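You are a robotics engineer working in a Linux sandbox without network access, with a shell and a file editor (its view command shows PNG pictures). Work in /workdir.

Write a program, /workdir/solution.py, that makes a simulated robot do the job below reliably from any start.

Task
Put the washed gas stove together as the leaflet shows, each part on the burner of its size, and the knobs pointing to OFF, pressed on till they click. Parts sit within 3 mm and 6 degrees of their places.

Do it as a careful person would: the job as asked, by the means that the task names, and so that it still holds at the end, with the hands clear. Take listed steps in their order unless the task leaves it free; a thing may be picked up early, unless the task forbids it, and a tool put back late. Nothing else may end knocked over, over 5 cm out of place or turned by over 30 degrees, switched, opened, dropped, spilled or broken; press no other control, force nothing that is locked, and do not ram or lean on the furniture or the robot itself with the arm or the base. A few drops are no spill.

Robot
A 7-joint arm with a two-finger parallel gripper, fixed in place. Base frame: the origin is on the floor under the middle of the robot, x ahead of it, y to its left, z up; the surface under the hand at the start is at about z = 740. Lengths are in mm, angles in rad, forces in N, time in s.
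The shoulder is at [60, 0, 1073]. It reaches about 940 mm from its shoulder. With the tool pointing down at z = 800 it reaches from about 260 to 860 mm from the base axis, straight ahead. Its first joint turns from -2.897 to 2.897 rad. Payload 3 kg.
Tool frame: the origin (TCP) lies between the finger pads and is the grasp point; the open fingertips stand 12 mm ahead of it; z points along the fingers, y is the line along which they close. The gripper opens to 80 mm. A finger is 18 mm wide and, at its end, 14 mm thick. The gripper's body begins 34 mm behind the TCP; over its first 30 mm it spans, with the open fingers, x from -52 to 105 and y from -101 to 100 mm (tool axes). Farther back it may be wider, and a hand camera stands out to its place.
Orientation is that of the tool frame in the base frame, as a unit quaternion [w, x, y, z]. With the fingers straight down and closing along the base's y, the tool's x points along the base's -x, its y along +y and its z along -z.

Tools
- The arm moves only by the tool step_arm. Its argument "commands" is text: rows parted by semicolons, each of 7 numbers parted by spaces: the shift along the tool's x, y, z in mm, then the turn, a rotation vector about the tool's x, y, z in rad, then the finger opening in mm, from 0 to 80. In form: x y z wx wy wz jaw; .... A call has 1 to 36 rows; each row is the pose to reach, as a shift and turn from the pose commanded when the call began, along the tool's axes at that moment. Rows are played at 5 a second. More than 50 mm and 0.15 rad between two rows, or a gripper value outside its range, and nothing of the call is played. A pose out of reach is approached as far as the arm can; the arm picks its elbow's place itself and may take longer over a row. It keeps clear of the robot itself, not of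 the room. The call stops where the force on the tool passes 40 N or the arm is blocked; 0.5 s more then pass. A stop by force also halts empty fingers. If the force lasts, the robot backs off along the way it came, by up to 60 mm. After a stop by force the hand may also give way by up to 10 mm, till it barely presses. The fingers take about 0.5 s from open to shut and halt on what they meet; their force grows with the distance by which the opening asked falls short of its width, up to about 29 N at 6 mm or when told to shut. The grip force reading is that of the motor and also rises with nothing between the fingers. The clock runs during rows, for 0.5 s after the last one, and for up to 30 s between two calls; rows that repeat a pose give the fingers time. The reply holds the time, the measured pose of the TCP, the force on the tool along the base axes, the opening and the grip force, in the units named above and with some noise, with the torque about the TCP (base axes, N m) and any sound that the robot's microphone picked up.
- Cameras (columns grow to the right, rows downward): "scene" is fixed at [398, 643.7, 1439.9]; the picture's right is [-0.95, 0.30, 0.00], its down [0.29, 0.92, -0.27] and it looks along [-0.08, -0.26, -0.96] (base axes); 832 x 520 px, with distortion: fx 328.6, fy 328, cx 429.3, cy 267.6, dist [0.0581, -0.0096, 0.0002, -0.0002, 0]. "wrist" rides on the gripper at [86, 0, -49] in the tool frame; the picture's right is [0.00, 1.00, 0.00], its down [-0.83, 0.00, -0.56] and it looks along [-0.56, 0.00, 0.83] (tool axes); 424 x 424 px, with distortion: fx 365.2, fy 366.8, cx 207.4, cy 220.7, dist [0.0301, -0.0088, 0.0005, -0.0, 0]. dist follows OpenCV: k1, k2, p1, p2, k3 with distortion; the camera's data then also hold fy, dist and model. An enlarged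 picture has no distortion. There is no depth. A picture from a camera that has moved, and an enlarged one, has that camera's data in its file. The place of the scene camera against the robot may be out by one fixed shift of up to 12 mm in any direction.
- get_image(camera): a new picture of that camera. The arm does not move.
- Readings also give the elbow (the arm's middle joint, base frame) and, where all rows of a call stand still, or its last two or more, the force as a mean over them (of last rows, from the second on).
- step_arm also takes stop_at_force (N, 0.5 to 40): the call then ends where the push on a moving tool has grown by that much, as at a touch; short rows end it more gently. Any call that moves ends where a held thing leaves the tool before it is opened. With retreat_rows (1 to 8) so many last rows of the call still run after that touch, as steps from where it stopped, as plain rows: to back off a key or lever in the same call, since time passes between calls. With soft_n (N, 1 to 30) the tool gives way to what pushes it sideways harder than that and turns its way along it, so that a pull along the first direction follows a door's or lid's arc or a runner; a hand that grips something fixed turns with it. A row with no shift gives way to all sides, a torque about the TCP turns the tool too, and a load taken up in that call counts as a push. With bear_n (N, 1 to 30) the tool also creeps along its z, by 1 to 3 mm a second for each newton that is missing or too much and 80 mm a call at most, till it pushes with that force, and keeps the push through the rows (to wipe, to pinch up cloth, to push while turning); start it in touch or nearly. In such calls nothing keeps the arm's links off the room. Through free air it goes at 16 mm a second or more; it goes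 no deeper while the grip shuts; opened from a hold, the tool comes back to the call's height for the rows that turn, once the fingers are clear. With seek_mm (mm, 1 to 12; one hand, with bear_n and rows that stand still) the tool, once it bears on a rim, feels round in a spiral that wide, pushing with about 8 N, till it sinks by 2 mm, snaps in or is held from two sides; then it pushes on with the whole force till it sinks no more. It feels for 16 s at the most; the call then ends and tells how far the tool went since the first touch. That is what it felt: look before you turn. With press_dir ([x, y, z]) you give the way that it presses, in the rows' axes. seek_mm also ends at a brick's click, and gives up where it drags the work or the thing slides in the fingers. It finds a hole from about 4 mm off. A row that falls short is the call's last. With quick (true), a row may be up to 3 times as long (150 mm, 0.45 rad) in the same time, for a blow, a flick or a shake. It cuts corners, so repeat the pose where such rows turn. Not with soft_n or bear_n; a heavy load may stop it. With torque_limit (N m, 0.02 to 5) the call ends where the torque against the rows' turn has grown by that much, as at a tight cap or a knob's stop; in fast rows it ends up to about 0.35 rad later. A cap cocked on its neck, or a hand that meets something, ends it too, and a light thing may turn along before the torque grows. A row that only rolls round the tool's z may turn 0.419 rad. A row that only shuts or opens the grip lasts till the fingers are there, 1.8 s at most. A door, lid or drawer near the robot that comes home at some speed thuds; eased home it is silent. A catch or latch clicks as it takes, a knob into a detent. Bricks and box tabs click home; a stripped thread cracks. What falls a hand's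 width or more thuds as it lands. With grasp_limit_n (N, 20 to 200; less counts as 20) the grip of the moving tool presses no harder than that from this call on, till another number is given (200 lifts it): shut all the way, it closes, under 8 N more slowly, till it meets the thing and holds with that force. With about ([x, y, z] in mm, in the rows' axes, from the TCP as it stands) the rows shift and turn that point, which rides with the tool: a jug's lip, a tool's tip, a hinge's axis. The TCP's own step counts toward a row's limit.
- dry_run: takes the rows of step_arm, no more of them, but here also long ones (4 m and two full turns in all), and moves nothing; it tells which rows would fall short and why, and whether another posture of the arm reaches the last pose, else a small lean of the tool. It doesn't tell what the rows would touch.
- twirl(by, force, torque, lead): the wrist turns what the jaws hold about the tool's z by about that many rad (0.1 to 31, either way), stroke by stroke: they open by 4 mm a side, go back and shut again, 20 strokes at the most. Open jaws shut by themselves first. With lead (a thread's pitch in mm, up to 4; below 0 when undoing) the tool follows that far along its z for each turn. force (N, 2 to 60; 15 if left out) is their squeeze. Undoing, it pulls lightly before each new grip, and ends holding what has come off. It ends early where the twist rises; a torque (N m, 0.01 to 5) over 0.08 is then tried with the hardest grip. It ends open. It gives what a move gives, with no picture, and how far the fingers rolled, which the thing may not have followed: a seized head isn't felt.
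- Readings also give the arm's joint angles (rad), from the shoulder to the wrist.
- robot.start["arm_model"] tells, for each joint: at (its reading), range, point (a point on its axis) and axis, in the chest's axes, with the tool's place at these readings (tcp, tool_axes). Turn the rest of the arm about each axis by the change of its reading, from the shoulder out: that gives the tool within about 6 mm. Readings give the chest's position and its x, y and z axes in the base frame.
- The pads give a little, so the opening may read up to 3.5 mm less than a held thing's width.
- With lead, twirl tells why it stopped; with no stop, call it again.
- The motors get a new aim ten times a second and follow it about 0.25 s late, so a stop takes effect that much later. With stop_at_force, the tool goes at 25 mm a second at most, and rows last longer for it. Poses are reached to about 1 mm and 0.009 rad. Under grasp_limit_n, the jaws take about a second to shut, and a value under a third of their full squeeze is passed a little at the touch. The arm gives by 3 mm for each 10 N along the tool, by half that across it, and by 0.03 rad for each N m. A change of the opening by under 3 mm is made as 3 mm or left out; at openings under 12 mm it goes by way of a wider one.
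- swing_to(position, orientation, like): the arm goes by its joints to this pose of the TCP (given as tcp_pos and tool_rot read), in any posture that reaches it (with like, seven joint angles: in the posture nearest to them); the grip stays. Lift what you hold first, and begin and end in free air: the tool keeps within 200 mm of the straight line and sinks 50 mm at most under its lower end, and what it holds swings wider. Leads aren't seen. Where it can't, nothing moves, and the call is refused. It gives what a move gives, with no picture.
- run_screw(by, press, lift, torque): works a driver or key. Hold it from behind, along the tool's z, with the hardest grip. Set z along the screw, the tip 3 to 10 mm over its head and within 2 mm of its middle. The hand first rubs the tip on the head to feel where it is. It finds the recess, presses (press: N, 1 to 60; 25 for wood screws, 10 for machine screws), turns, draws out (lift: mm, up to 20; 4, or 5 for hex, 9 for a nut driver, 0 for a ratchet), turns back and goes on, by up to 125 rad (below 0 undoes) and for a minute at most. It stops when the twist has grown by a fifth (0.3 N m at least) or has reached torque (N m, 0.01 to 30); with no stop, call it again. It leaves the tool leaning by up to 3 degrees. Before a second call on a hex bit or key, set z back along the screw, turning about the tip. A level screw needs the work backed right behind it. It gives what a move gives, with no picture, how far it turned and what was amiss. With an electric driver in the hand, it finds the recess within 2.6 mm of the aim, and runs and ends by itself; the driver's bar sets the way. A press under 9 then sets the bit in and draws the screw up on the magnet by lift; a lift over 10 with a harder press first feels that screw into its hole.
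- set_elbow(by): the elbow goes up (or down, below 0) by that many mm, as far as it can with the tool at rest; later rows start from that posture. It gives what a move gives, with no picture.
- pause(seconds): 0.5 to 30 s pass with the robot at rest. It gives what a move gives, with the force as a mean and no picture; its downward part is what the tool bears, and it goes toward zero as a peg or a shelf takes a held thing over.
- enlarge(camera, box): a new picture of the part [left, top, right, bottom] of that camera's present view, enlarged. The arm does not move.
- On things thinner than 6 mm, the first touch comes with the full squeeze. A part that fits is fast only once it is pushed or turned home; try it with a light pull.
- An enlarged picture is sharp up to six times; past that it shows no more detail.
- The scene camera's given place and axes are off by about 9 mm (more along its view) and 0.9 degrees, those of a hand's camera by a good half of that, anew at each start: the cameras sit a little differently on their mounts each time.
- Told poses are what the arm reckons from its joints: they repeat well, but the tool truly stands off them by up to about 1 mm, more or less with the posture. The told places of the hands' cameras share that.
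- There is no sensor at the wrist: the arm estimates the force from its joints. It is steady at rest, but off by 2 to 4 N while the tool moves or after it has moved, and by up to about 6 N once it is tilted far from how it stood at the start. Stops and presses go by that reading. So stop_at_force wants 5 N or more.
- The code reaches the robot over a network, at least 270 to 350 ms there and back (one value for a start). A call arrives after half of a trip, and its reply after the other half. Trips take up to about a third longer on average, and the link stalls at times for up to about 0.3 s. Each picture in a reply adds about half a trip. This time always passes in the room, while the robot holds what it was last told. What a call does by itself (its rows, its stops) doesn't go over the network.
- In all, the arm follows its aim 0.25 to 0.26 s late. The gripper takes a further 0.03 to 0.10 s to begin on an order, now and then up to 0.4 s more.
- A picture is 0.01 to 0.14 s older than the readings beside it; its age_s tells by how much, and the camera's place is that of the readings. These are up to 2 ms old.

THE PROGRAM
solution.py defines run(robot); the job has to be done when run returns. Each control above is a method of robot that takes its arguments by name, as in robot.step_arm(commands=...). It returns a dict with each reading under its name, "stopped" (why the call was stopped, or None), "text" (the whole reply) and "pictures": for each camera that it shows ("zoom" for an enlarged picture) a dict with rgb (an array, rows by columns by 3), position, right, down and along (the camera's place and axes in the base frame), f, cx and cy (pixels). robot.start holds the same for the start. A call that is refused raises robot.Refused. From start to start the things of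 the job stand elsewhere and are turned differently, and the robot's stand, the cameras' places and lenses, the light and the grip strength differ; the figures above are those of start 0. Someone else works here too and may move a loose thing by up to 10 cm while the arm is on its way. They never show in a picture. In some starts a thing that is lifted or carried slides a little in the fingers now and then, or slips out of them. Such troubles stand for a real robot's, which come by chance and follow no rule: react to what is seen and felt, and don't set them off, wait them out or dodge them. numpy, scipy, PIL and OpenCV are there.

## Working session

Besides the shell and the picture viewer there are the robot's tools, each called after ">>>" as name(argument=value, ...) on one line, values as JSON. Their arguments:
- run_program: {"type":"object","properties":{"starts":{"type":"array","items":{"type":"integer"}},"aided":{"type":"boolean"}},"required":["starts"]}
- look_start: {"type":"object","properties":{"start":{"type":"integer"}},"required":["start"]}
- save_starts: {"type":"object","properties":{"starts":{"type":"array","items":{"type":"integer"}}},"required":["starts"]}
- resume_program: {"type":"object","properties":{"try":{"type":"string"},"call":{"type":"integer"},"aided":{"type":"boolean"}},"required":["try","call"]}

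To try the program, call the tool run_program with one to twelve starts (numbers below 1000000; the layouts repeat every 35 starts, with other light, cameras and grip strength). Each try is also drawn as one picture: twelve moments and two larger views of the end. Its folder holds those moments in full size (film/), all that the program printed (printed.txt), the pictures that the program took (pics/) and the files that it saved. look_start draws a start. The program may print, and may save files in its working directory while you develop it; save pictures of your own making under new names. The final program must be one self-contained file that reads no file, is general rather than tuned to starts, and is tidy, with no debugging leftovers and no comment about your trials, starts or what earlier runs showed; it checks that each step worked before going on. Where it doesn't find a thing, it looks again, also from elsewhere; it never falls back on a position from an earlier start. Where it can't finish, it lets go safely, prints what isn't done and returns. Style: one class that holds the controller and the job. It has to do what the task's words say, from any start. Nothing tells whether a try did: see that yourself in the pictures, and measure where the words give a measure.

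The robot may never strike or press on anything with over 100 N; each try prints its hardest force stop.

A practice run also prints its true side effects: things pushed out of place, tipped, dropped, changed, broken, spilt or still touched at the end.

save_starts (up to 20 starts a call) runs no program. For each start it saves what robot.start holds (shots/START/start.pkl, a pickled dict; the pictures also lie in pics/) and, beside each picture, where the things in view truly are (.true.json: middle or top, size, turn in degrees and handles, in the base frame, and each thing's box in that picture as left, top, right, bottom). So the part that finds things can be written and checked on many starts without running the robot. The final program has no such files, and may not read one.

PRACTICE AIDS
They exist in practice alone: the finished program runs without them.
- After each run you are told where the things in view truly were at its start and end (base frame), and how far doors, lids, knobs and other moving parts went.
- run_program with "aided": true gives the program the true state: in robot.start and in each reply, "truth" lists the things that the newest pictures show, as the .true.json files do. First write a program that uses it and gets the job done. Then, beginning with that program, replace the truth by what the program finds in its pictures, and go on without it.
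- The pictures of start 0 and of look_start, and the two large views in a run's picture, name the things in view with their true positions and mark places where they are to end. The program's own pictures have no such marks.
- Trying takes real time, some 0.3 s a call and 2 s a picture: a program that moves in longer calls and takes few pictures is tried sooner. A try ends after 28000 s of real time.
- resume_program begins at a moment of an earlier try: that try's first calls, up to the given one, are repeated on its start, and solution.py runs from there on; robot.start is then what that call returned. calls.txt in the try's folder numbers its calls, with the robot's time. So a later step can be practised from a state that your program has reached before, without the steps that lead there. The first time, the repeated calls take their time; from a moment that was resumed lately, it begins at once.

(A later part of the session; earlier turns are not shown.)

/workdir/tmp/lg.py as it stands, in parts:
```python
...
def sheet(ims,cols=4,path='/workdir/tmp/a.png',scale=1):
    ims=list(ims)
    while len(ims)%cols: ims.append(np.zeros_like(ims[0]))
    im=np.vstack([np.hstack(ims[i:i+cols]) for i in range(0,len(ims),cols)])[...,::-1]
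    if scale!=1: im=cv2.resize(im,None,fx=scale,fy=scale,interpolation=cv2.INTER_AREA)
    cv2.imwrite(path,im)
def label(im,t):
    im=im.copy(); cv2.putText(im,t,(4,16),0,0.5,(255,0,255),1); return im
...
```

>>> run_program(starts=[155,156,157,158,159,160,161,162,163,164,165,166], aided=false)

```text
start 155: the program ran to its end; ended at 833 s after 321 calls; force stops 0; side effects: none; picture: runs/042_start155/film.png
truly, at the start (base frame, mm): gas stove middle [470.0, 80.0, 782.0], turned -90.0 degrees; large drip dish middle [530.0, -457.0, 754.0], turned -90.0 degrees; large burner crown middle [595.0, 474.0, 758.0], turned -92.0 degrees; large burner cap middle [500.0, -335.0, 755.0], turned -90.0 degrees; pan support middle [384.0, 611.0, 775.0], turned -92.0 degrees; small drip dish middle [375.0, -457.0, 754.0], turned -90.0 degrees; small burner crown middle [336.0, 492.0, 758.0], turned -92.0 degrees; small burner cap middle [570.0, -250.0, 755.0], turned -90.0 degrees; pan support middle [464.0, 443.0, 775.0], turned -77.0 degrees; medium drip dish middle [344.0, -304.0, 754.0], turned -81.0 degrees; medium burner crown middle [335.0, 407.0, 758.0], turned -92.0 degrees; medium burner cap middle [490.0, -240.0, 755.0], turned -90.0 degrees; pan support middle [554.0, 606.0, 775.0], turned -62.0 degrees; stove knob middle [623.0, 411.0, 761.0], turned -94.0 degrees; stove knob middle [682.0, -224.0, 758.0], turned -90.0 degrees; stove knob middle [719.0, -443.0, 753.0], turned 144.0 degrees
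truly, at the end (base frame, mm): gas stove middle [470.0, 80.0, 782.0], turned -90.0 degrees; large drip dish middle [496.0, 251.0, 812.0], turned -42.0 degrees; large burner crown middle [496.0, 250.0, 826.0], turned -77.0 degrees; large burner cap middle [496.0, 250.0, 837.0], turned 0.0 degrees; pan support middle [495.0, 79.0, 833.0], turned -90.0 degrees; small drip dish middle [497.0, 80.0, 812.0], turned -165.0 degrees; small burner crown middle [496.0, 79.0, 826.0], turned 178.0 degrees; small burner cap middle [496.0, 79.0, 837.0], turned -90.0 degrees; pan support middle [495.0, -91.0, 833.0], turned -90.0 degrees; medium drip dish middle [497.0, -90.0, 812.0], turned -115.0 degrees; medium burner crown middle [496.0, -91.0, 826.0], turned 103.0 degrees; medium burner cap middle [496.0, -91.0, 837.0], turned -90.0 degrees; pan support middle [496.0, 249.0, 833.0], turned 0.0 degrees; stove knob middle [366.0, 80.0, 823.0], turned -90.0 degrees; stove knob middle [366.0, 250.0, 823.0], turned -90.0 degrees; stove knob middle [366.0, -90.0, 823.0], turned -90.0 degrees
The stove is put together.

start 156: the program ran to its end; ended at 828 s after 312 calls; force stops 0; side effects: none; picture: runs/042_start156/film.png
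truly, at the start (base frame, mm): gas stove middle [453.0, 283.0, 782.0], turned -45.0 degrees; large drip dish middle [875.0, -54.0, 754.0], turned -45.0 degrees; large burner crown middle [258.0, 654.0, 758.0], turned -45.0 degrees; large burner cap middle [767.0, 11.0, 755.0], turned -45.0 degrees; pan support middle [14.0, 594.0, 775.0], turned -45.0 degrees; small drip dish middle [765.0, -164.0, 754.0], turned -45.0 degrees; small burner crown middle [67.0, 477.0, 758.0], turned -45.0 degrees; small burner cap middle [757.0, 120.0, 755.0], turned -45.0 degrees; pan support middle [191.0, 537.0, 775.0], turned -30.0 degrees; medium drip dish middle [623.0, -86.0, 754.0], turned 140.0 degrees; medium burner crown middle [105.0, 391.0, 758.0], turned 15.0 degrees; medium burner cap middle [682.0, 58.0, 755.0], turned 46.0 degrees; pan support middle [134.0, 714.0, 775.0], turned -15.0 degrees; stove knob middle [352.0, 607.0, 761.0], turned 166.0 degrees; stove knob middle [824.0, 161.0, 761.0], turned 57.0 degrees; stove knob middle [817.0, 74.0, 761.0], turned -60.0 degrees
truly, at the end (base frame, mm): gas stove middle [453.0, 283.0, 782.0], turned -45.0 degrees; large drip dish middle [351.0, 422.0, 812.0], turned -129.0 degrees; large burner crown middle [350.0, 422.0, 826.0], turned -90.0 degrees; large burner cap middle [351.0, 422.0, 837.0], turned 15.0 degrees; pan support middle [470.0, 302.0, 833.0], turned -135.0 degrees; small drip dish middle [471.0, 302.0, 812.0], turned -127.0 degrees; small burner crown middle [471.0, 301.0, 826.0], turned -120.0 degrees; small burner cap middle [472.0, 301.0, 837.0], turned -75.0 degrees; pan support middle [592.0, 182.0, 833.0], turned -134.0 degrees; medium drip dish middle [591.0, 182.0, 812.0], turned 102.0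 degrees; medium burner crown middle [591.0, 181.0, 826.0], turned -17.0 degrees; medium burner cap middle [591.0, 181.0, 837.0], turned 16.0 degrees; pan support middle [350.0, 423.0, 833.0], turned 45.0 degrees; stove knob middle [259.0, 330.0, 823.0], turned -45.0 degrees; stove knob middle [379.0, 209.0, 823.0], turned -45.0 degrees; stove knob middle [499.0, 89.0, 823.0], turned -45.0 degrees
The stove is put together.

start 157: the program ran to its end; ended at 854 s after 324 calls; force stops 0; side effects: none; picture: runs/042_start157/film.png
truly, at the start (base frame, mm): gas stove middle [417.0, 318.0, 782.0], turned -45.0 degrees; large drip dish middle [839.0, -19.0, 754.0], turned -45.0 degrees; large burner crown middle [223.0, 689.0, 758.0], turned -45.0 degrees; large burner cap middle [732.0, 46.0, 755.0], turned -45.0 degrees; pan support middle [-21.0, 629.0, 775.0], turned -45.0 degrees; small drip dish middle [730.0, -129.0, 754.0], turned -45.0 degrees; small burner crown middle [32.0, 513.0, 758.0], turned -45.0 degrees; small burner cap middle [701.0, 163.0, 755.0], turned 91.0 degrees; pan support middle [156.0, 573.0, 775.0], turned -30.0 degrees; medium drip dish middle [590.0, -36.0, 754.0], turned 155.0 degrees; medium burner crown middle [93.0, 454.0, 758.0], turned -45.0 degrees; medium burner cap middle [639.0, 95.0, 755.0], turned 52.0 degrees; pan support middle [99.0, 750.0, 775.0], turned -15.0 degrees; stove knob middle [279.0, 626.0, 761.0], turned -45.0 degrees; stove knob middle [863.0, 106.0, 761.0], turned -25.0 degrees; stove knob middle [820.0, 166.0, 761.0], turned -80.0 degrees
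truly, at the end (base frame, mm): gas stove middle [417.0, 318.0, 782.0], turned -45.0 degrees; large drip dish middle [316.0, 457.0, 812.0], turned -130.0 degrees; large burner crown middle [315.0, 457.0, 826.0], turned -60.0 degrees; large burner cap middle [315.0, 457.0, 837.0], turned -76.0 degrees; pan support middle [436.0, 337.0, 833.0], turned -135.0 degrees; small drip dish middle [436.0, 338.0, 812.0], turned -135.0 degrees; small burner crown middle [435.0, 337.0, 826.0], turned -113.0 degrees; small burner cap middle [436.0, 338.0, 837.0], turned 90.0 degrees; pan support middle [555.0, 217.0, 833.0], turned -135.0 degrees; medium drip dish middle [556.0, 217.0, 812.0], turned 117.0 degrees; medium burner crown middle [556.0, 217.0, 826.0], turned -120.0 degrees; medium burner cap middle [556.0, 217.0, 837.0], turned 23.0 degrees; pan support middle [315.0, 458.0, 833.0], turned 45.0 degrees; stove knob middle [464.0, 124.0, 823.0], turned -45.0 degrees; stove knob middle [344.0, 245.0, 823.0], turned -45.0 degrees; stove knob middle [223.0, 365.0, 823.0], turned -45.0 degrees
The stove is put together.

start 158: the program ran to its end; ended at 992 s after 365 calls; force stops 0; side effects: none; picture: runs/042_start158/film.png
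truly, at the start (base frame, mm): gas stove middle [536.0, 293.0, 782.0], turned -45.0 degrees; large drip dish middle [945.0, -54.0, 754.0], turned -45.0 degrees; large burner crown middle [329.0, 654.0, 758.0], turned -45.0 degrees; large burner cap middle [838.0, 11.0, 755.0], turned -45.0 degrees; pan support middle [85.0, 594.0, 775.0], turned -45.0 degrees; small drip dish middle [836.0, -164.0, 754.0], turned -45.0 degrees; small burner crown middle [138.0, 477.0, 758.0], turned -45.0 degrees; small burner cap middle [827.0, 120.0, 755.0], turned -45.0 degrees; pan support middle [262.0, 537.0, 775.0], turned -30.0 degrees; medium drip dish middle [696.0, -73.0, 754.0], turned 106.0 degrees; medium burner crown middle [187.0, 385.0, 758.0], turned 135.0 degrees; medium burner cap middle [764.0, 71.0, 755.0], turned -45.0 degrees; pan support middle [205.0, 714.0, 775.0], turned -15.0 degrees; stove knob middle [385.0, 591.0, 761.0], turned -45.0 degrees; stove knob middle [909.0, 196.0, 758.0], turned -55.0 degrees; stove knob middle [887.0, 74.0, 761.0], turned -60.0 degrees
truly, at the end (base frame, mm): gas stove middle [536.0, 293.0, 782.0], turned -45.0 degrees; large drip dish middle [433.0, 430.0, 812.0], turned -54.0 degrees; large burner crown middle [433.0, 430.0, 826.0], turned -45.0 degrees; large burner cap middle [434.0, 431.0, 837.0], turned -74.0 degrees; pan support middle [434.0, 431.0, 833.0], turned -134.0 degrees; small drip dish middle [554.0, 311.0, 812.0], turned 52.0 degrees; small burner crown middle [555.0, 311.0, 826.0], turned -120.0 degrees; small burner cap middle [555.0, 311.0, 837.0], turned -87.0 degrees; pan support middle [554.0, 311.0, 833.0], turned -44.0 degrees; medium drip dish middle [676.0, 192.0, 812.0], turned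 53.0 degrees; medium burner crown middle [676.0, 191.0, 826.0], turned 31.0 degrees; medium burner cap middle [677.0, 191.0, 837.0], turned -90.0 degrees; pan support middle [676.0, 192.0, 833.0], turned -134.0 degrees; stove knob middle [584.0, 99.0, 823.0], turned -44.0 degrees; stove knob middle [463.0, 219.0, 823.0], turned -44.0 degrees; stove knob middle [342.0, 338.0, 823.0], turned -45.0 degrees
The stove is put together.

start 159: the program ran to its end; ended at 865 s after 337 calls; force stops 0; side effects: none; picture: runs/042_start159/film.png
truly, at the start (base frame, mm): gas stove middle [417.0, 389.0, 782.0], turned -45.0 degrees; large drip dish middle [839.0, 52.0, 754.0], turned -45.0 degrees; large burner crown middle [223.0, 760.0, 758.0], turned -45.0 degrees; large burner cap middle [706.0, 100.0, 755.0], turned 144.0 degrees; pan support middle [-21.0, 700.0, 775.0], turned -45.0 degrees; small drip dish middle [689.0, -84.0, 754.0], turned 134.0 degrees; small burner crown middle [12.0, 540.0, 754.0], turned -69.0 degrees; small burner cap middle [721.0, 226.0, 755.0], turned -45.0 degrees; pan support middle [155.0, 643.0, 775.0], turned -30.0 degrees; medium drip dish middle [573.0, 33.0, 754.0], turned 1.0 degrees; medium burner crown middle [93.0, 525.0, 758.0], turned -45.0 degrees; medium burner cap middle [658.0, 177.0, 755.0], turned -45.0 degrees; pan support middle [99.0, 820.0, 775.0], turned -15.0 degrees; stove knob middle [303.0, 723.0, 761.0], turned 47.0 degrees; stove knob middle [776.0, 281.0, 761.0], turned -158.0 degrees; stove knob middle [690.0, 372.0, 753.0], turned -128.0 degrees
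truly, at the end (base frame, mm): gas stove middle [417.0, 389.0, 782.0], turned -45.0 degrees; large drip dish middle [316.0, 528.0, 812.0], turned -76.0 degrees; large burner crown middle [315.0, 527.0, 826.0], turned 178.0 degrees; large burner cap middle [315.0, 527.0, 837.0], turned 99.0 degrees; pan support middle [-22.0, 700.0, 775.0], turned -45.0 degrees; small drip dish middle [436.0, 408.0, 812.0], turned 54.0 degrees; small burner crown middle [435.0, 408.0, 826.0], turned 173.0 degrees; small burner cap middle [436.0, 407.0, 837.0], turned -90.0 degrees; pan support middle [155.0, 643.0, 775.0], turned -30.0 degrees; medium drip dish middle [556.0, 288.0, 812.0], turned -30.0 degrees; medium burner crown middle [556.0, 288.0, 826.0], turned -150.0 degrees; medium burner cap middle [556.0, 287.0, 837.0], turned -90.0 degrees; pan support middle [232.0, 643.0, 811.0], turned 26.0 degrees; stove knob middle [303.0, 723.0, 761.0], turned 47.0 degrees; stove knob middle [776.0, 281.0, 761.0], turned -158.0 degrees; stove knob middle [690.0, 372.0, 753.0], turned -128.0 degrees
Stopped: the pan support was not found
Not done: pan support, pan support, pan support, knob, knob, knob

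start 160: the program ran to its end; ended at 896 s after 339 calls; force stops 0; side effects: none; picture: runs/042_start160/film.png
truly, at the start (base frame, mm): gas stove middle [417.0, 318.0, 782.0], turned -45.0 degrees; large drip dish middle [839.0, -19.0, 754.0], turned -45.0 degrees; large burner crown middle [223.0, 689.0, 758.0], turned -45.0 degrees; large burner cap middle [732.0, 46.0, 755.0], turned -45.0 degrees; pan support middle [-21.0, 629.0, 775.0], turned -45.0 degrees; small drip dish middle [718.0, -158.0, 754.0], turned -39.0 degrees; small burner crown middle [32.0, 513.0, 758.0], turned -45.0 degrees; small burner cap middle [721.0, 156.0, 755.0], turned -45.0 degrees; pan support middle [156.0, 573.0, 775.0], turned -30.0 degrees; medium drip dish middle [612.0, -18.0, 754.0], turned -45.0 degrees; medium burner crown middle [93.0, 454.0, 758.0], turned -45.0 degrees; medium burner cap middle [658.0, 106.0, 755.0], turned -45.0 degrees; pan support middle [99.0, 750.0, 775.0], turned -15.0 degrees; stove knob middle [298.0, 624.0, 761.0], turned 37.0 degrees; stove knob middle [902.0, 84.0, 761.0], turned -36.0 degrees; stove knob middle [805.0, 164.0, 761.0], turned -15.0 degrees
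truly, at the end (base frame, mm): gas stove middle [417.0, 318.0, 782.0], turned -45.0 degrees; large drip dish middle [317.0, 457.0, 812.0], turned -159.0 degrees; large burner crown middle [316.0, 457.0, 826.0], turned -90.0 degrees; large burner cap middle [315.0, 457.0, 837.0], turned 15.0 degrees; pan support middle [435.0, 337.0, 833.0], turned -135.0 degrees; small drip dish middle [436.0, 337.0, 812.0], turned -79.0 degrees; small burner crown middle [436.0, 336.0, 826.0], turned -135.0 degrees; small burner cap middle [436.0, 337.0, 837.0], turned -90.0 degrees; pan support middle [557.0, 217.0, 833.0], turned -135.0 degrees; medium drip dish middle [557.0, 217.0, 812.0], turned -42.0 degrees; medium burner crown middle [556.0, 217.0, 826.0], turned -120.0 degrees; medium burner cap middle [556.0, 217.0, 837.0], turned -90.0 degrees; pan support middle [316.0, 457.0, 833.0], turned 45.0 degrees; stove knob middle [344.0, 245.0, 823.0], turned -45.0 degrees; stove knob middle [223.0, 365.0, 823.0], turned -45.0 degrees; stove knob middle [464.0, 124.0, 823.0], turned -45.0 degrees
The stove is put together.

start 161: the program ran to its end; ended at 929 s after 354 calls; force stops 0; side effects: none; picture: runs/042_start161/film.png
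truly, at the start (base frame, mm): gas stove middle [401.0, 371.0, 782.0], turned -45.0 degrees; large drip dish middle [839.0, 52.0, 754.0], turned -45.0 degrees; large burner crown middle [223.0, 760.0, 758.0], turned -45.0 degrees; large burner cap middle [732.0, 117.0, 755.0], turned -45.0 degrees; pan support middle [-21.0, 700.0, 775.0], turned -45.0 degrees; small drip dish middle [730.0, -58.0, 754.0], turned -45.0 degrees; small burner crown middle [19.0, 558.0, 758.0], turned -72.0 degrees; small burner cap middle [721.0, 226.0, 755.0], turned -45.0 degrees; pan support middle [155.0, 643.0, 775.0], turned -30.0 degrees; medium drip dish middle [612.0, 53.0, 754.0], turned -45.0 degrees; medium burner crown middle [93.0, 525.0, 758.0], turned -45.0 degrees; medium burner cap middle [658.0, 177.0, 755.0], turned -45.0 degrees; pan support middle [99.0, 820.0, 775.0], turned -15.0 degrees; stove knob middle [311.0, 700.0, 761.0], turned -48.0 degrees; stove knob middle [891.0, 143.0, 761.0], turned 6.0 degrees; stove knob middle [784.0, 319.0, 759.0], turned -55.0 degrees
truly, at the end (base frame, mm): gas stove middle [401.0, 371.0, 782.0], turned -45.0 degrees; large drip dish middle [300.0, 511.0, 812.0], turned -145.0 degrees; large burner crown middle [300.0, 511.0, 826.0], turned -87.0 degrees; large burner cap middle [300.0, 511.0, 837.0], turned -91.0 degrees; pan support middle [300.0, 511.0, 833.0], turned -136.0 degrees; small drip dish middle [419.0, 390.0, 812.0], turned -127.0 degrees; small burner crown middle [420.0, 390.0, 826.0], turned -103.0 degrees; small burner cap middle [420.0, 390.0, 837.0], turned -90.0 degrees; pan support middle [539.0, 268.0, 833.0], turned -136.0 degrees; medium drip dish middle [540.0, 269.0, 812.0], turned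 -75.0 degrees; medium burner crown middle [539.0, 269.0, 826.0], turned -60.0 degrees; medium burner cap middle [539.0, 269.0, 837.0], turned -91.0 degrees; pan support middle [420.0, 390.0, 833.0], turned 44.0 degrees; stove knob middle [208.0, 419.0, 823.0], turned -45.0 degrees; stove knob middle [446.0, 177.0, 823.0], turned -45.0 degrees; stove knob middle [327.0, 298.0, 823.0], turned -45.0 degrees
The stove is put together.

start 162: the program ran to its end; ended at 930 s after 353 calls; force stops 0; side effects: none; picture: runs/042_start162/film.png
truly, at the start (base frame, mm): gas stove middle [470.0, -170.0, 782.0], turned -90.0 degrees; large drip dish middle [535.0, -710.0, 754.0], turned -89.0 degrees; large burner crown middle [595.0, 230.0, 758.0], turned -90.0 degrees; large burner cap middle [504.0, -589.0, 755.0], turned -89.0 degrees; pan support middle [380.0, 360.0, 775.0], turned -90.0 degrees; small drip dish middle [380.0, -712.0, 754.0], turned -89.0 degrees; small burner crown middle [335.0, 240.0, 758.0], turned -90.0 degrees; small burner cap middle [573.0, -503.0, 755.0], turned -89.0 degrees; pan support middle [465.0, 195.0, 775.0], turned -75.0 degrees; medium drip dish middle [327.0, -537.0, 754.0], turned -57.0 degrees; medium burner crown middle [337.0, 155.0, 758.0], turned -90.0 degrees; medium burner cap middle [493.0, -494.0, 755.0], turned -89.0 degrees; pan support middle [550.0, 360.0, 775.0], turned -60.0 degrees; stove knob middle [590.0, 145.0, 761.0], turned -90.0 degrees; stove knob middle [656.0, -625.0, 761.0], turned 88.0 degrees; stove knob middle [665.0, -505.0, 761.0], turned -144.0 degrees
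truly, at the end (base frame, mm): gas stove middle [470.0, -170.0, 782.0], turned -90.0 degrees; large drip dish middle [496.0, 0.0, 812.0], turned 126.0 degrees; large burner crown middle [496.0, 0.0, 826.0], turned -75.0 degrees; large burner cap middle [496.0, 0.0, 837.0], turned -179.0 degrees; pan support middle [498.0, -171.0, 833.0], turned -180.0 degrees; small drip dish middle [497.0, -170.0, 812.0], turned 15.0 degrees; small burner crown middle [496.0, -170.0, 826.0], turned 179.0 degrees; small burner cap middle [496.0, -169.0, 837.0], turned -134.0 degrees; pan support middle [497.0, -340.0, 833.0], turned 180.0 degrees; medium drip dish middle [497.0, -340.0, 812.0], turned -108.0 degrees; medium burner crown middle [496.0, -340.0, 826.0], turned 180.0 degrees; medium burner cap middle [497.0, -340.0, 837.0], turned -74.0 degrees; pan support middle [496.0, 0.0, 833.0], turned -90.0 degrees; stove knob middle [366.0, -340.0, 823.0], turned -90.0 degrees; stove knob middle [366.0, -170.0, 823.0], turned -90.0 degrees; stove knob middle [366.0, 0.0, 823.0], turned -90.0 degrees
The stove is put together.

start 163: the program ran to its end; ended at 1035 s after 404 calls; force stops 0; side effects: none; picture: runs/042_start163/film.png
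truly, at the start (base frame, mm): gas stove middle [417.0, 318.0, 782.0], turned -45.0 degrees; large drip dish middle [839.0, -19.0, 754.0], turned -45.0 degrees; large burner crown middle [223.0, 689.0, 758.0], turned -45.0 degrees; large burner cap middle [715.0, 37.0, 755.0], turned -45.0 degrees; pan support middle [-21.0, 629.0, 775.0], turned -45.0 degrees; small drip dish middle [704.0, -160.0, 754.0], turned -30.0 degrees; small burner crown middle [32.0, 513.0, 758.0], turned -45.0 degrees; small burner cap middle [740.0, 128.0, 755.0], turned 50.0 degrees; pan support middle [156.0, 573.0, 775.0], turned -30.0 degrees; medium drip dish middle [612.0, -18.0, 754.0], turned -45.0 degrees; medium burner crown middle [93.0, 454.0, 758.0], turned -45.0 degrees; medium burner cap middle [668.0, 99.0, 755.0], turned 50.0 degrees; pan support middle [99.0, 750.0, 775.0], turned -15.0 degrees; stove knob middle [279.0, 626.0, 761.0], turned -45.0 degrees; stove knob middle [804.0, 155.0, 761.0], turned 165.0 degrees; stove knob middle [771.0, 217.0, 761.0], turned -168.0 degrees
truly, at the end (base frame, mm): gas stove middle [417.0, 318.0, 782.0], turned -45.0 degrees; large drip dish middle [316.0, 457.0, 812.0], turned -78.0 degrees; large burner crown middle [315.0, 457.0, 826.0], turned -45.0 degrees; large burner cap middle [315.0, 456.0, 837.0], turned 15.0 degrees; pan support middle [316.0, 456.0, 833.0], turned -135.0 degrees; small drip dish middle [436.0, 337.0, 812.0], turned -110.0 degrees; small burner crown middle [435.0, 336.0, 826.0], turned -104.0 degrees; small burner cap middle [435.0, 336.0, 837.0], turned 20.0 degrees; pan support middle [556.0, 216.0, 833.0], turned -135.0 degrees; medium drip dish middle [556.0, 216.0, 812.0], turned -87.0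 degrees; medium burner crown middle [556.0, 216.0, 826.0], turned -120.0 degrees; medium burner cap middle [555.0, 216.0, 837.0], turned 5.0 degrees; pan support middle [436.0, 336.0, 833.0], turned 45.0 degrees; stove knob middle [464.0, 124.0, 823.0], turned -45.0 degrees; stove knob middle [223.0, 365.0, 823.0], turned -45.0 degrees; stove knob middle [344.0, 245.0, 823.0], turned -44.0 degrees
The stove is put together.

start 164: the program ran to its end; ended at 865 s after 329 calls; force stops 0; side effects: none; picture: runs/042_start164/film.png
truly, at the start (base frame, mm): gas stove middle [470.0, -70.0, 782.0], turned -90.0 degrees; large drip dish middle [530.0, -607.0, 754.0], turned -90.0 degrees; large burner crown middle [595.0, 330.0, 758.0], turned -90.0 degrees; large burner cap middle [500.0, -485.0, 755.0], turned -90.0 degrees; pan support middle [380.0, 460.0, 775.0], turned -90.0 degrees; small drip dish middle [375.0, -607.0, 754.0], turned -90.0 degrees; small burner crown middle [335.0, 340.0, 758.0], turned -90.0 degrees; small burner cap middle [570.0, -400.0, 755.0], turned -90.0 degrees; pan support middle [465.0, 295.0, 775.0], turned -75.0 degrees; medium drip dish middle [338.0, -426.0, 754.0], turned 151.0 degrees; medium burner crown middle [317.0, 267.0, 758.0], turned 127.0 degrees; medium burner cap middle [490.0, -390.0, 755.0], turned -90.0 degrees; pan support middle [550.0, 460.0, 775.0], turned -60.0 degrees; stove knob middle [616.0, 255.0, 761.0], turned 60.0 degrees; stove knob middle [662.0, -471.0, 761.0], turned -122.0 degrees; stove knob middle [656.0, -532.0, 761.0], turned -23.0 degrees
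truly, at the end (base frame, mm): gas stove middle [470.0, -70.0, 782.0], turned -90.0 degrees; large drip dish middle [497.0, 101.0, 812.0], turned 8.0 degrees; large burner crown middle [496.0, 100.0, 826.0], turned -45.0 degrees; large burner cap middle [496.0, 100.0, 837.0], turned 2.0 degrees; pan support middle [496.0, -69.0, 833.0], turned -180.0 degrees; small drip dish middle [496.0, -70.0, 812.0], turned 174.0 degrees; small burner crown middle [496.0, -70.0, 826.0], turned 177.0 degrees; small burner cap middle [496.0, -70.0, 837.0], turned -75.0 degrees; pan support middle [496.0, -241.0, 833.0], turned -180.0 degrees; medium drip dish middle [496.0, -241.0, 812.0], turned 129.0 degrees; medium burner crown middle [496.0, -240.0, 826.0], turned 37.0 degrees; medium burner cap middle [496.0, -240.0, 837.0], turned -90.0 degrees; pan support middle [497.0, 100.0, 833.0], turned 0.0 degrees; stove knob middle [366.0, -70.0, 823.0], turned -90.0 degrees; stove knob middle [366.0, 100.0, 823.0], turned -90.0 degrees; stove knob middle [366.0, -240.0, 823.0], turned -90.0 degrees
The stove is put together.

start 165: the program ran to its end; ended at 852 s after 325 calls; force stops 0; side effects: none; picture: runs/042_start165/film.png
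truly, at the start (base frame, mm): gas stove middle [439.0, 336.0, 782.0], turned -45.0 degrees; large drip dish middle [875.0, 16.0, 754.0], turned -45.0 degrees; large burner crown middle [250.0, 708.0, 758.0], turned -47.0 degrees; large burner cap middle [767.0, 81.0, 755.0], turned -45.0 degrees; pan support middle [4.0, 658.0, 775.0], turned -47.0 degrees; small drip dish middle [765.0, -93.0, 754.0], turned -45.0 degrees; small burner crown middle [52.0, 540.0, 758.0], turned -47.0 degrees; small burner cap middle [757.0, 191.0, 755.0], turned -45.0 degrees; pan support middle [178.0, 595.0, 775.0], turned -32.0 degrees; medium drip dish middle [622.0, 17.0, 754.0], turned -121.0 degrees; medium burner crown middle [111.0, 478.0, 758.0], turned -47.0 degrees; medium burner cap middle [693.0, 142.0, 755.0], turned -45.0 degrees; pan support middle [129.0, 774.0, 775.0], turned -17.0 degrees; stove knob middle [304.0, 643.0, 761.0], turned -47.0 degrees; stove knob middle [907.0, 114.0, 761.0], turned 46.0 degrees; stove knob middle [821.0, 169.0, 761.0], turned 83.0 degrees
truly, at the end (base frame, mm): gas stove middle [439.0, 336.0, 782.0], turned -45.0 degrees; large drip dish middle [337.0, 474.0, 812.0], turned -144.0 degrees; large burner crown middle [336.0, 474.0, 826.0], turned -92.0 degrees; large burner cap middle [336.0, 475.0, 837.0], turned -75.0 degrees; pan support middle [457.0, 355.0, 833.0], turned 45.0 degrees; small drip dish middle [458.0, 356.0, 812.0], turned -126.0 degrees; small burner crown middle [458.0, 355.0, 826.0], turned 28.0 degrees; small burner cap middle [457.0, 355.0, 837.0], turned -89.0 degrees; pan support middle [578.0, 235.0, 833.0], turned -135.0 degrees; medium drip dish middle [579.0, 237.0, 812.0], turned -162.0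 degrees; medium burner crown middle [579.0, 236.0, 826.0], turned 118.0 degrees; medium burner cap middle [579.0, 236.0, 837.0], turned -75.0 degrees; pan support middle [337.0, 475.0, 833.0], turned -44.0 degrees; stove knob middle [366.0, 262.0, 823.0], turned -45.0 degrees; stove knob middle [487.0, 143.0, 823.0], turned -45.0 degrees; stove knob middle [245.0, 382.0, 823.0], turned -44.0 degrees
The stove is put together.

start 166: the program ran to its end; ended at 1067 s after 412 calls; force stops 0; side effects: none; picture: runs/042_start166/film.png
truly, at the start (base frame, mm): gas stove middle [417.0, 389.0, 782.0], turned -45.0 degrees; large drip dish middle [839.0, 52.0, 754.0], turned -45.0 degrees; large burner crown middle [223.0, 760.0, 758.0], turned -45.0 degrees; large burner cap middle [732.0, 117.0, 755.0], turned -45.0 degrees; pan support middle [-21.0, 700.0, 775.0], turned -45.0 degrees; small drip dish middle [730.0, -58.0, 754.0], turned -45.0 degrees; small burner crown middle [32.0, 583.0, 758.0], turned -45.0 degrees; small burner cap middle [702.0, 238.0, 755.0], turned -156.0 degrees; pan support middle [155.0, 643.0, 775.0], turned -30.0 degrees; medium drip dish middle [612.0, 53.0, 754.0], turned -45.0 degrees; medium burner crown middle [93.0, 525.0, 758.0], turned -45.0 degrees; medium burner cap middle [658.0, 177.0, 755.0], turned -45.0 degrees; pan support middle [99.0, 820.0, 775.0], turned -15.0 degrees; stove knob middle [279.0, 697.0, 761.0], turned -45.0 degrees; stove knob middle [810.0, 266.0, 761.0], turned -92.0 degrees; stove knob middle [727.0, 357.0, 753.0], turned 160.0 degrees
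truly, at the end (base frame, mm): gas stove middle [417.0, 389.0, 782.0], turned -45.0 degrees; large drip dish middle [316.0, 527.0, 812.0], turned 40.0 degrees; large burner crown middle [315.0, 528.0, 826.0], turned -57.0 degrees; large burner cap middle [315.0, 528.0, 837.0], turned -76.0 degrees; pan support middle [437.0, 407.0, 833.0], turned -135.0 degrees; small drip dish middle [436.0, 408.0, 812.0], turned -126.0 degrees; small burner crown middle [436.0, 408.0, 826.0], turned 30.0 degrees; small burner cap middle [436.0, 408.0, 837.0], turned -152.0 degrees; pan support middle [556.0, 288.0, 833.0], turned -135.0 degrees; medium drip dish middle [556.0, 287.0, 812.0], turned -90.0 degrees; medium burner crown middle [557.0, 287.0, 826.0], turned -150.0 degrees; medium burner cap middle [556.0, 287.0, 837.0], turned -90.0 degrees; pan support middle [316.0, 528.0, 833.0], turned 45.0 degrees; stove knob middle [464.0, 195.0, 823.0], turned -44.0 degrees; stove knob middle [344.0, 315.0, 823.0], turned -45.0 degrees; stove knob middle [223.0, 436.0, 823.0], turned -44.0 degrees
The stove is put together.
```

View /workdir/runs/042_start159/film.png

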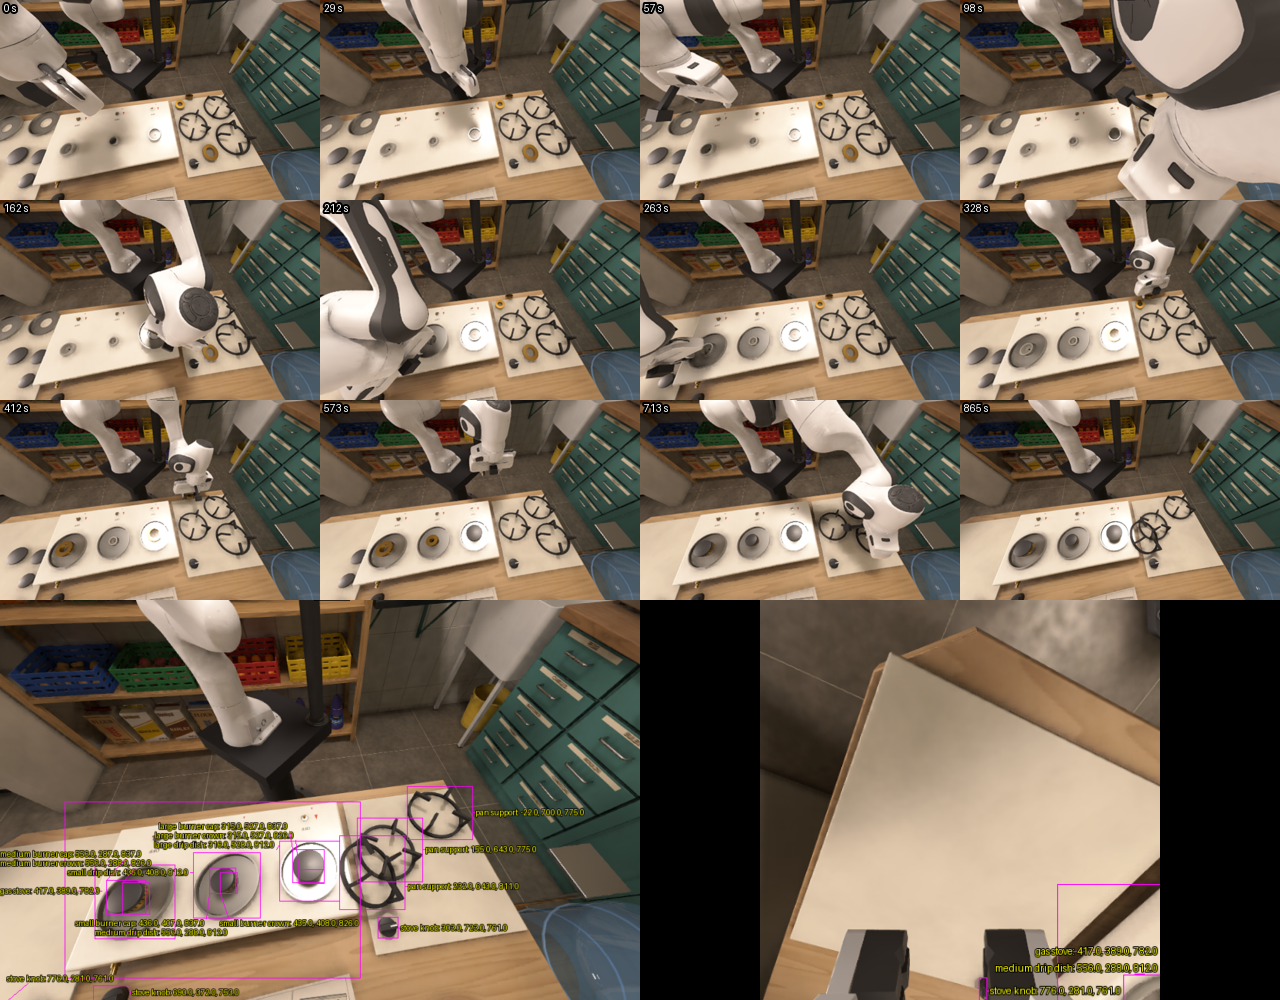

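```bash
cd /workdir && sed -n 205,337p runs/042_start159/calls.txt | awk '{printf "%s:%s:%s  ", $1,$2,$4} END{print ""}'; ls runs/042_start159/pics | tail -90 | grep png | tr '\n' ' '; cat tmp/lg.py | head -60; cat src/debug.py | head -120
```

```text
205:561.9:get_image  206:566.7:step_arm  207:567.1:get_image  208:573.1:step_arm  209:573.5:get_image  210:577.0:step_arm  211:577.4:get_image  212:580.5:step_arm  213:580.9:get_image  214:584.9:step_arm  215:585.3:get_image  216:589.9:step_arm  217:590.2:get_image  218:594.4:step_arm  219:594.8:get_image  220:597.7:step_arm  221:598.1:get_image  222:601.8:step_arm  223:602.2:get_image  224:606.5:step_arm  225:606.9:get_image  226:610.4:step_arm  227:610.8:get_image  228:615.4:step_arm  229:615.7:get_image  230:620.7:step_arm  231:621.1:get_image  232:623.8:step_arm  233:624.1:get_image  234:630.8:step_arm  235:632.9:step_arm  236:636.4:step_arm  237:636.7:get_image  238:642.1:step_arm  239:642.5:get_image  240:644.9:step_arm  241:649.2:step_arm  242:650.8:step_arm  243:654.4:step_arm  244:654.8:get_image  245:660.3:step_arm  246:660.7:get_image  247:663.3:step_arm  248:663.7:get_image  249:670.2:step_arm  250:672.3:step_arm  251:675.8:step_arm  252:676.2:get_image  253:680.6:step_arm  254:681.0:get_image  255:683.5:step_arm  256:687.8:step_arm  257:689.5:step_arm  258:693.0:step_arm  259:693.4:get_image  260:699.2:step_arm  261:700.9:step_arm  262:701.3:get_image  263:704.1:step_arm  264:704.5:get_image  265:711.0:step_arm  266:713.0:step_arm  267:716.5:step_arm  268:716.9:get_image  269:721.7:step_arm  270:723.4:step_arm  271:726.9:step_arm  272:732.4:step_arm  273:732.8:get_image  274:737.6:step_arm  275:737.9:get_image  276:743.9:step_arm  277:744.2:get_image  278:747.7:step_arm  279:748.1:get_image  280:750.9:step_arm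  281:751.2:get_image  282:754.6:step_arm  283:754.9:get_image  284:758.0:step_arm  285:758.4:get_image  286:762.5:step_arm  287:762.8:get_image  288:766.9:step_arm  289:767.3:get_image  290:771.7:step_arm  291:772.1:get_image  292:776.6:step_arm  293:776.9:get_image  294:780.3:step_arm  295:780.7:get_image  296:783.9:step_arm  297:784.2:get_image  298:787.9:step_arm  299:788.2:get_image  300:791.4:step_arm  301:791.7:get_image  302:793.3:set_elbow  303:795.5:swing_to  304:798.2:step_arm  305:798.6:get_image  306:801.5:step_arm  307:801.9:get_image  308:809.3:step_arm  309:809.7:get_image  310:812.8:step_arm  311:813.1:get_image  312:816.5:step_arm  313:816.8:get_image  314:818.9:set_elbow  315:821.4:step_arm  316:821.8:get_image  317:825.8:step_arm  318:826.1:get_image  319:830.5:step_arm  320:830.8:get_image  321:835.5:step_arm  322:835.9:get_image  323:840.5:step_arm  324:840.9:get_image  325:844.2:step_arm  326:844.6:get_image  327:847.7:step_arm  328:848.1:get_image  329:851.4:step_arm  330:851.8:get_image  331:854.9:step_arm  332:855.3:get_image  333:858.7:step_arm  334:859.1:get_image  335:862.0:step_arm  336:862.3:get_image  337:864.5:step_arm  
270_wrist.png 272_wrist.png 274_wrist.png 278_wrist.png 281_wrist.png 286_wrist.png 288_wrist.png 290_wrist.png 294_wrist.png 297_wrist.png 302_wrist.png 305_wrist.png 307_wrist.png 312_wrist.png 317_wrist.png 319_wrist.png 321_wrist.png 323_wrist.png 326_wrist.png 328_wrist.png 330_wrist.png 332_wrist.png 334_wrist.png 336_wrist.png 338_wrist.png 340_wrist.png 342_wrist.png 344_wrist.png 347_wrist.png 351_wrist.png 353_wrist.png 355_wrist.png 357_wrist.png 359_wrist.png 362_wrist.png 364_wrist.png 366_wrist.png 369_wrist.png 371_wrist.png 373_wrist.png 375_wrist.png 377_wrist.png 379_wrist.png 381_wrist.png 383_wrist.png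 import pickle,cv2,numpy as np,sys,glob
def load(run):
    d=pickle.load(open(glob.glob(f'/workdir/runs/{run}/log.pkl')[0],'rb'))
    for l in d['log']: l['picture']['rgb']=cv2.imdecode(l['picture']['rgb'],cv2.IMREAD_UNCHANGED)
    return d
def sheet(ims,cols=4,path='/workdir/tmp/a.png',scale=1):
    ims=list(ims)
    while len(ims)%cols: ims.append(np.zeros_like(ims[0]))
    im=np.vstack([np.hstack(ims[i:i+cols]) for i in range(0,len(ims),cols)])[...,::-1]
    if scale!=1: im=cv2.resize(im,None,fx=scale,fy=scale,interpolation=cv2.INTER_AREA)
    cv2.imwrite(path,im)
def label(im,t):
    im=im.copy(); cv2.putText(im,t,(4,16),0,0.5,(255,0,255),1); return im
if __name__=='__main__':
    d=load(sys.argv[1]); L=d['log']; idx=eval(sys.argv[2])
    sheet([label(L[i]['picture']['rgb'],f"{i%len(L)} {L[i]['tag'][:40]}") for i in idx],int(sys.argv[3]) if len(sys.argv)>3 else 4,scale=float(sys.argv[4]) if len(sys.argv)>4 else 1)


# ---- development wrapper
import pickle, time, traceback, sys
np.set_printoptions(suppress=True, precision=2, linewidth=200)
class Spy:
    def __init__(s, robot):
        s.r = robot; s.start = robot.start; s.Refused = robot.Refused; s.truth = robot.start.get('truth'); s.calls = 0; s.t = 0
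    def __getattr__(s, name):
        f = getattr(s.r, name)
        def g(**kw):
            o = f(**kw); s.calls += 1; s.t = o.get('t', s.t)
            if o.get('truth') is not None and name in ('get_image', 'enlarge'): s.truth = o['truth']
            ex = [l[:170] for l in o['text'].split('\n')[7:] if not l.startswith(('joint', 'elbow', 'chest', 'stops so', 'gripper_force', 'width')) and 'changed by as much' not in l] if name == 'step_arm' else []
            if ex: print('   !', s.calls, sys._getframe(2).f_code.co_name, sys._getframe(3).f_code.co_name, ex, np.round(o['tcp_pos']))
            return o
        return g
class Debug(StoveAssembler):
    def __init__(s, robot):
        s.log = []; s.moves = []; s.qs = []; s.summary = []; s.events = []; s.tries = 0
        StoveAssembler.__init__(s, Spy(robot))
    def note(s, reply):
        StoveAssembler.note(s, reply)
        s.moves.append((s.robot.calls, s.tool.copy(), reply['joint angles'], reply['elbow'], reply['ft_force'], reply['width'], reply['stopped'], getattr(s, 'aim', None)))
    def view_of(s, picture):
        v = StoveAssembler.view_of(s, picture)
        p = dict(picture); p['rgb'] = cv2.imencode('.png', picture['rgb'])[1]
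        f = sys._getframe(1); tags = []
        while f is not None and f.f_code.co_name not in ('run', 'assemble'): tags.append(f.f_code.co_name); f = f.f_back
        v.index = len(s.log)
        s.log.append(dict(tag='<'.join(tags[1:]), picture=p, truth=s.robot.truth, width=s.width, tool=s.tool.copy(), call=s.robot.calls, stove=s.stove, error=s.camera_error.copy(), mount=s.mount, leaflet=s.leaflet,
                          parts=[dict(vars(q), tried=list(q.tried)) for q in s.parts], held=None if s.held is None else [q is s.held for q in s.parts].index(True)))
        return v
    def adjust(s, sightings):
        e = StoveAssembler.adjust(s, sightings); s.last_adjust = (len(sightings), sum(len(q.marks) for q in sightings), round(e, 3)); return e
    def calibrate(s):
        StoveAssembler.calibrate(s)
        print('calibrated', s.last_adjust, s.camera_error * [1, 1, 1, 1000, 1000, 1000], 'stove', s.stove[:3, 3], round(np.degrees(np.arctan2(s.stove[1, 0], s.stove[0, 0])), 2), 'pics', len(s.log))
    def tr(s, part, pose):
        if not s.robot.truth: return ''
        half = {'drip dish': 6, 'burner crown': 10, 'burner cap': 7.5, 'pan support': 27, 'knob': 13.5}[part.kind]
        c = apply(pose, [0, 0, half]); T = [t for t in s.robot.truth if t['name'].endswith(s.name(part))]
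        if not T: return 'truth none'
        t = min(T, key=lambda t: np.linalg.norm(c - t['centre'])); dy = np.degrees(np.arctan2(pose[1, 0] - pose[0, 1], pose[0, 0] + pose[1, 1])) - t['yaw']
        dy = {'knob': (dy + 180) % 360 - 180, 'pan support': (dy + 45) % 90 - 45}.get(part.kind, 0)
        return f"vs truth {(c - t['centre']).round(1)} tilt {np.degrees(np.arccos(min(1, pose[2, 2]))):.1f}/{t['tilt']} dyaw {dy:.1f}"
    def local(s, pose): return apply(np.linalg.inv(s.stove), pose[:3, 3]).round()
    def survey(s):
        StoveAssembler.survey(s)
        print('leaflet', s.local(s.leaflet), round(np.degrees(difference(s.stove, s.leaflet)[5])), s.leaflet_half_width, 'missing', [s.name(p) for p in s.parts if p.pose is None])
    def install(s, part, burner):
        print('==', s.name(part), burner, None if part.pose is None else s.local(part.pose), 'call', s.robot.calls)
        ok = StoveAssembler.install(s, part, burner)
        if not ok: s.events.append('FAIL ' + s.name(part))
        return ok
    def set_aside(s, part):
        print('-- aside', s.local(part.pose)); s.events.append('aside'); return StoveAssembler.set_aside(s, part)
    def look_for(s, part, near):
        print('  LOOKFOR', s.name(part), 'pic', len(s.log)); s.events.append('lookfor ' + s.name(part)); StoveAssembler.look_for(s, part, near); print('  found', s.local(part.pose), s.tr(part, part.pose))
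    def plan(s, part, goals, for_pressing=False):
        plan = StoveAssembler.plan(s, part, goals, for_pressing)
        if sys._getframe(1).f_code.co_name == 'approach':
            if plan is None: print('  plan NONE')
            else:
                T = part.pose @ plan.grip.pose; G = plan.goal @ plan.grip.pose; az = lambda T: np.arctan2(T[1, 3], T[0, 3] - 60)
                print(f'  plan c{plan.cost:.1f} lean {np.degrees(np.arccos(min(1, -T[2, 2]))):.0f}->{np.degrees(np.arccos(min(1, -G[2, 2]))):.0f} w{plan.grip.width:.0f} yaw {np.degrees(s.heading(T)[0] - az(T)):.0f}->{np.degrees(s.heading(G)[0] - az(G)):.0f}')
        return plan
    def locate(s, part, guess, views, fresh=False):
        pose, q = StoveAssembler.locate(s, part, guess, views, fresh); s.last_q = q
        if not fresh: print(f'  locate pic {views[-1].index} q {q:.2f} moved', (pose - guess)[:3, 3].round(1), s.tr(part, pose))
        return pose, q
    def fit(s, *a, **k):
        r = StoveAssembler.fit(s, *a, **k); s.qs.append(r[1]); return r
    def still_there(s, part):
        s.qs = []; ok = StoveAssembler.still_there(s, part); print(f'  still pic {len(s.log) - 1} {ok} q {s.qs[0]:.2f}', '' if ok else s.tr(part, part.pose))
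        if not ok: s.events.append('moved ' + s.name(part))
        return ok
    def make_room(s, part, goals):
        print('  MAKEROOM'); s.events.append('room ' + s.name(part)); StoveAssembler.make_room(s, part, goals)
    def check_load(s):
        part = s.held; s.qs = []; w = s.width; n = len(s.log)
        ok = StoveAssembler.check_load(s); plan = s.hold
        d = difference(np.linalg.inv(plan.grip.pose), part.in_hand); d[:3] = part.in_hand[:3, 3] - np.linalg.inv(plan.grip.pose)[:3, 3]
        print(f'  load pic {n} {ok} w {w} q {s.qs[0] if s.qs else -1:.2f}/{max(s.qs[:37], default=-1):.2f} off', d[:3].round(1), np.degrees(d[3:]).round(1), s.tr(part, s.tool @ part.in_hand) if ok else '')
        return ok
    def glide(s, goal, step=30.0, **o):
        ok = StoveAssembler.glide(s, goal, step, **o); who = sys._getframe(1).f_code.co_name
        if who == '<genexpr>' and not ok or who == 'press' and (s.heard_click() or not ok): print('   ', who, 'err', (s.tool - goal)[:3, 3].round(1), 'F', s.reply['ft_force'], 'w', s.width)
        return ok
    def lower(s, goal, engagement):
        h = StoveAssembler.lower(s, goal, engagement); T = goal @ np.linalg.inv(s.held.in_hand)
        print('    put err', (s.tool - T)[:3, 3].round(1) + [0, 0, 3], 'entry', (s.moves[-2][1] - T)[:2, 3].round(1), 'F', s.reply['ft_force'], 'w', s.width)
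        if h > 4: s.events.append('catch ' + s.name(s.held))
        return h
    def untwist(s, cloud, ground):
        q = s.reply['joint angles']; c = s.robot.calls; T = s.tool; StoveAssembler.untwist(s, cloud, ground)
        if s.robot.calls > c: print('  untwist', c, s.robot.calls - c, np.array(q[:3]), '->', np.array(s.reply['joint angles'][:3]), (s.tool - T)[:3, 3].round())
    def is_seated(s, part, burner, view, allowed):
        ok = StoveAssembler.is_seated(s, part, burner, view, allowed)
        print('  SEATED' if ok else '  NOT SEATED', s.tr(part, s.seat(part, burner)))
        if not ok: s.events.append('not seated ' + s.name(part))
        return ok
    def misplacement(s, part, pose, goal):
        m = StoveAssembler.misplacement(part, pose, goal); print('  misplacement', np.round(m, 1)); return m
def run(robot):
    t0 = time.process_time(); d = Debug(robot); out = sys.stdout; sys.stdout = open('diag.txt', 'w'); err = ''
    try: d.run()
    except Exception: err = traceback.format_exc(); print(err)
    finally:
        sys.stdout.close(); sys.stdout = out; print(err[-300:], open('diag.txt').read().splitlines()[-1][:200], ', '.join('%s x%d' % kv for kv in __import__('collections').Counter(d.events).items()).replace('burner ', '').replace('drip ', '').replace(' x1,', ','))
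        pickle.dump(dict(log=d.log, moves=d.moves, stove=d.stove, error=d.camera_error), open('log.pkl', 'wb'))
        print('calls', d.robot.calls, 'pics', len(d.log), 'sim', d.robot.t, 'cpu', round(time.process_time() - t0))
```

```bash
cd /workdir && ls runs/042_start159/pics | grep wrist.png | sed -n '100,125p' | tr '\n' ' '; cat > tmp/sh159.py <<'EOF'
import sys,glob,cv2,numpy as np
sys.path.insert(0,'/workdir/tmp'); from lg import *
fs=sorted(glob.glob('/workdir/runs/042_start159/pics/*wrist.png'))
sel=fs[-35:-23]
sheet([label(cv2.imread(f)[...,::-1],f[-13:-10]) for f in sel],4,scale=0.8)
EOF
python tmp/sh159.py; cat runs/042_start159/pics/323_wrist.json | head -c 900; cat tmp/t6.py | head -50; ls src; ls tmp/*.py | wc -l
```

```text
307_wrist.png 312_wrist.png 317_wrist.png 319_wrist.png 321_wrist.png 323_wrist.png 326_wrist.png 328_wrist.png 330_wrist.png 332_wrist.png 334_wrist.png 336_wrist.png 338_wrist.png 340_wrist.png 342_wrist.png 344_wrist.png 347_wrist.png 351_wrist.png 353_wrist.png 355_wrist.png 357_wrist.png 359_wrist.png 362_wrist.png 364_wrist.png 366_wrist.png 369_wrist.png {"position": [222.9, 584.6, 1051.3], "right": [-0.9617, 0.2742, -0.0011], "down": [0.2434, 0.8555, 0.457], "along": [0.1262, 0.4392, -0.8895], "f": 365.2, "cx": 207.4, "cy": 220.7, "fy": 366.8, "dist": [0.0301, -0.0088, 0.0005, -0.0, 0], "model": "radial", "age_s": 0.047}from off import *
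def state(d,i):
    l=d['log'][i]; a=agent(d); a.stove=l['stove']; a.camera_error=l['error']; a.leaflet=l['leaflet']; a.parts=[SimpleNamespace(**{"tried":[],"strayed":False,**p}) for p in l["parts"]]; a.tool=l['tool']
    a.held=None if l['held'] is None else a.parts[l['held']]
    return a,mkview(a,l),l
if __name__=='__main__':
    d=load(sys.argv[1]); ims=[]
    for i in eval(sys.argv[2]):
        a,v,l=state(d,i); n=d['log'][min(i+1,len(d['log'])-1)]
        if a.held: items=[(a.held,a.tool@n['parts'][l['held']]['in_hand'])]
        else: items=[(p,p.pose) for p in (SimpleNamespace(**q) for q in n['parts']) if p.pose is not None and np.linalg.norm((p.pose-a.tool)[:3,3])<200]
        ims.append(label(overlay(a,v,items,1),f"{i} {l['tag'][:30]}"))
        if a.held: print(i,[(t['centre'],t['tilt']) for t in l['truth'] or [] if t['name'].endswith(a.name(a.held))],a.tool[:3,3],l['width'])
    sheet(ims,4)
c_find.py
c_job.py
c_motion.py
c_shapes.py
c_stove.py
c_tmp.py
debug.py
exp1.py
exp2.py
exp3.py
exp4.py
exp5.py
head.py
85
```

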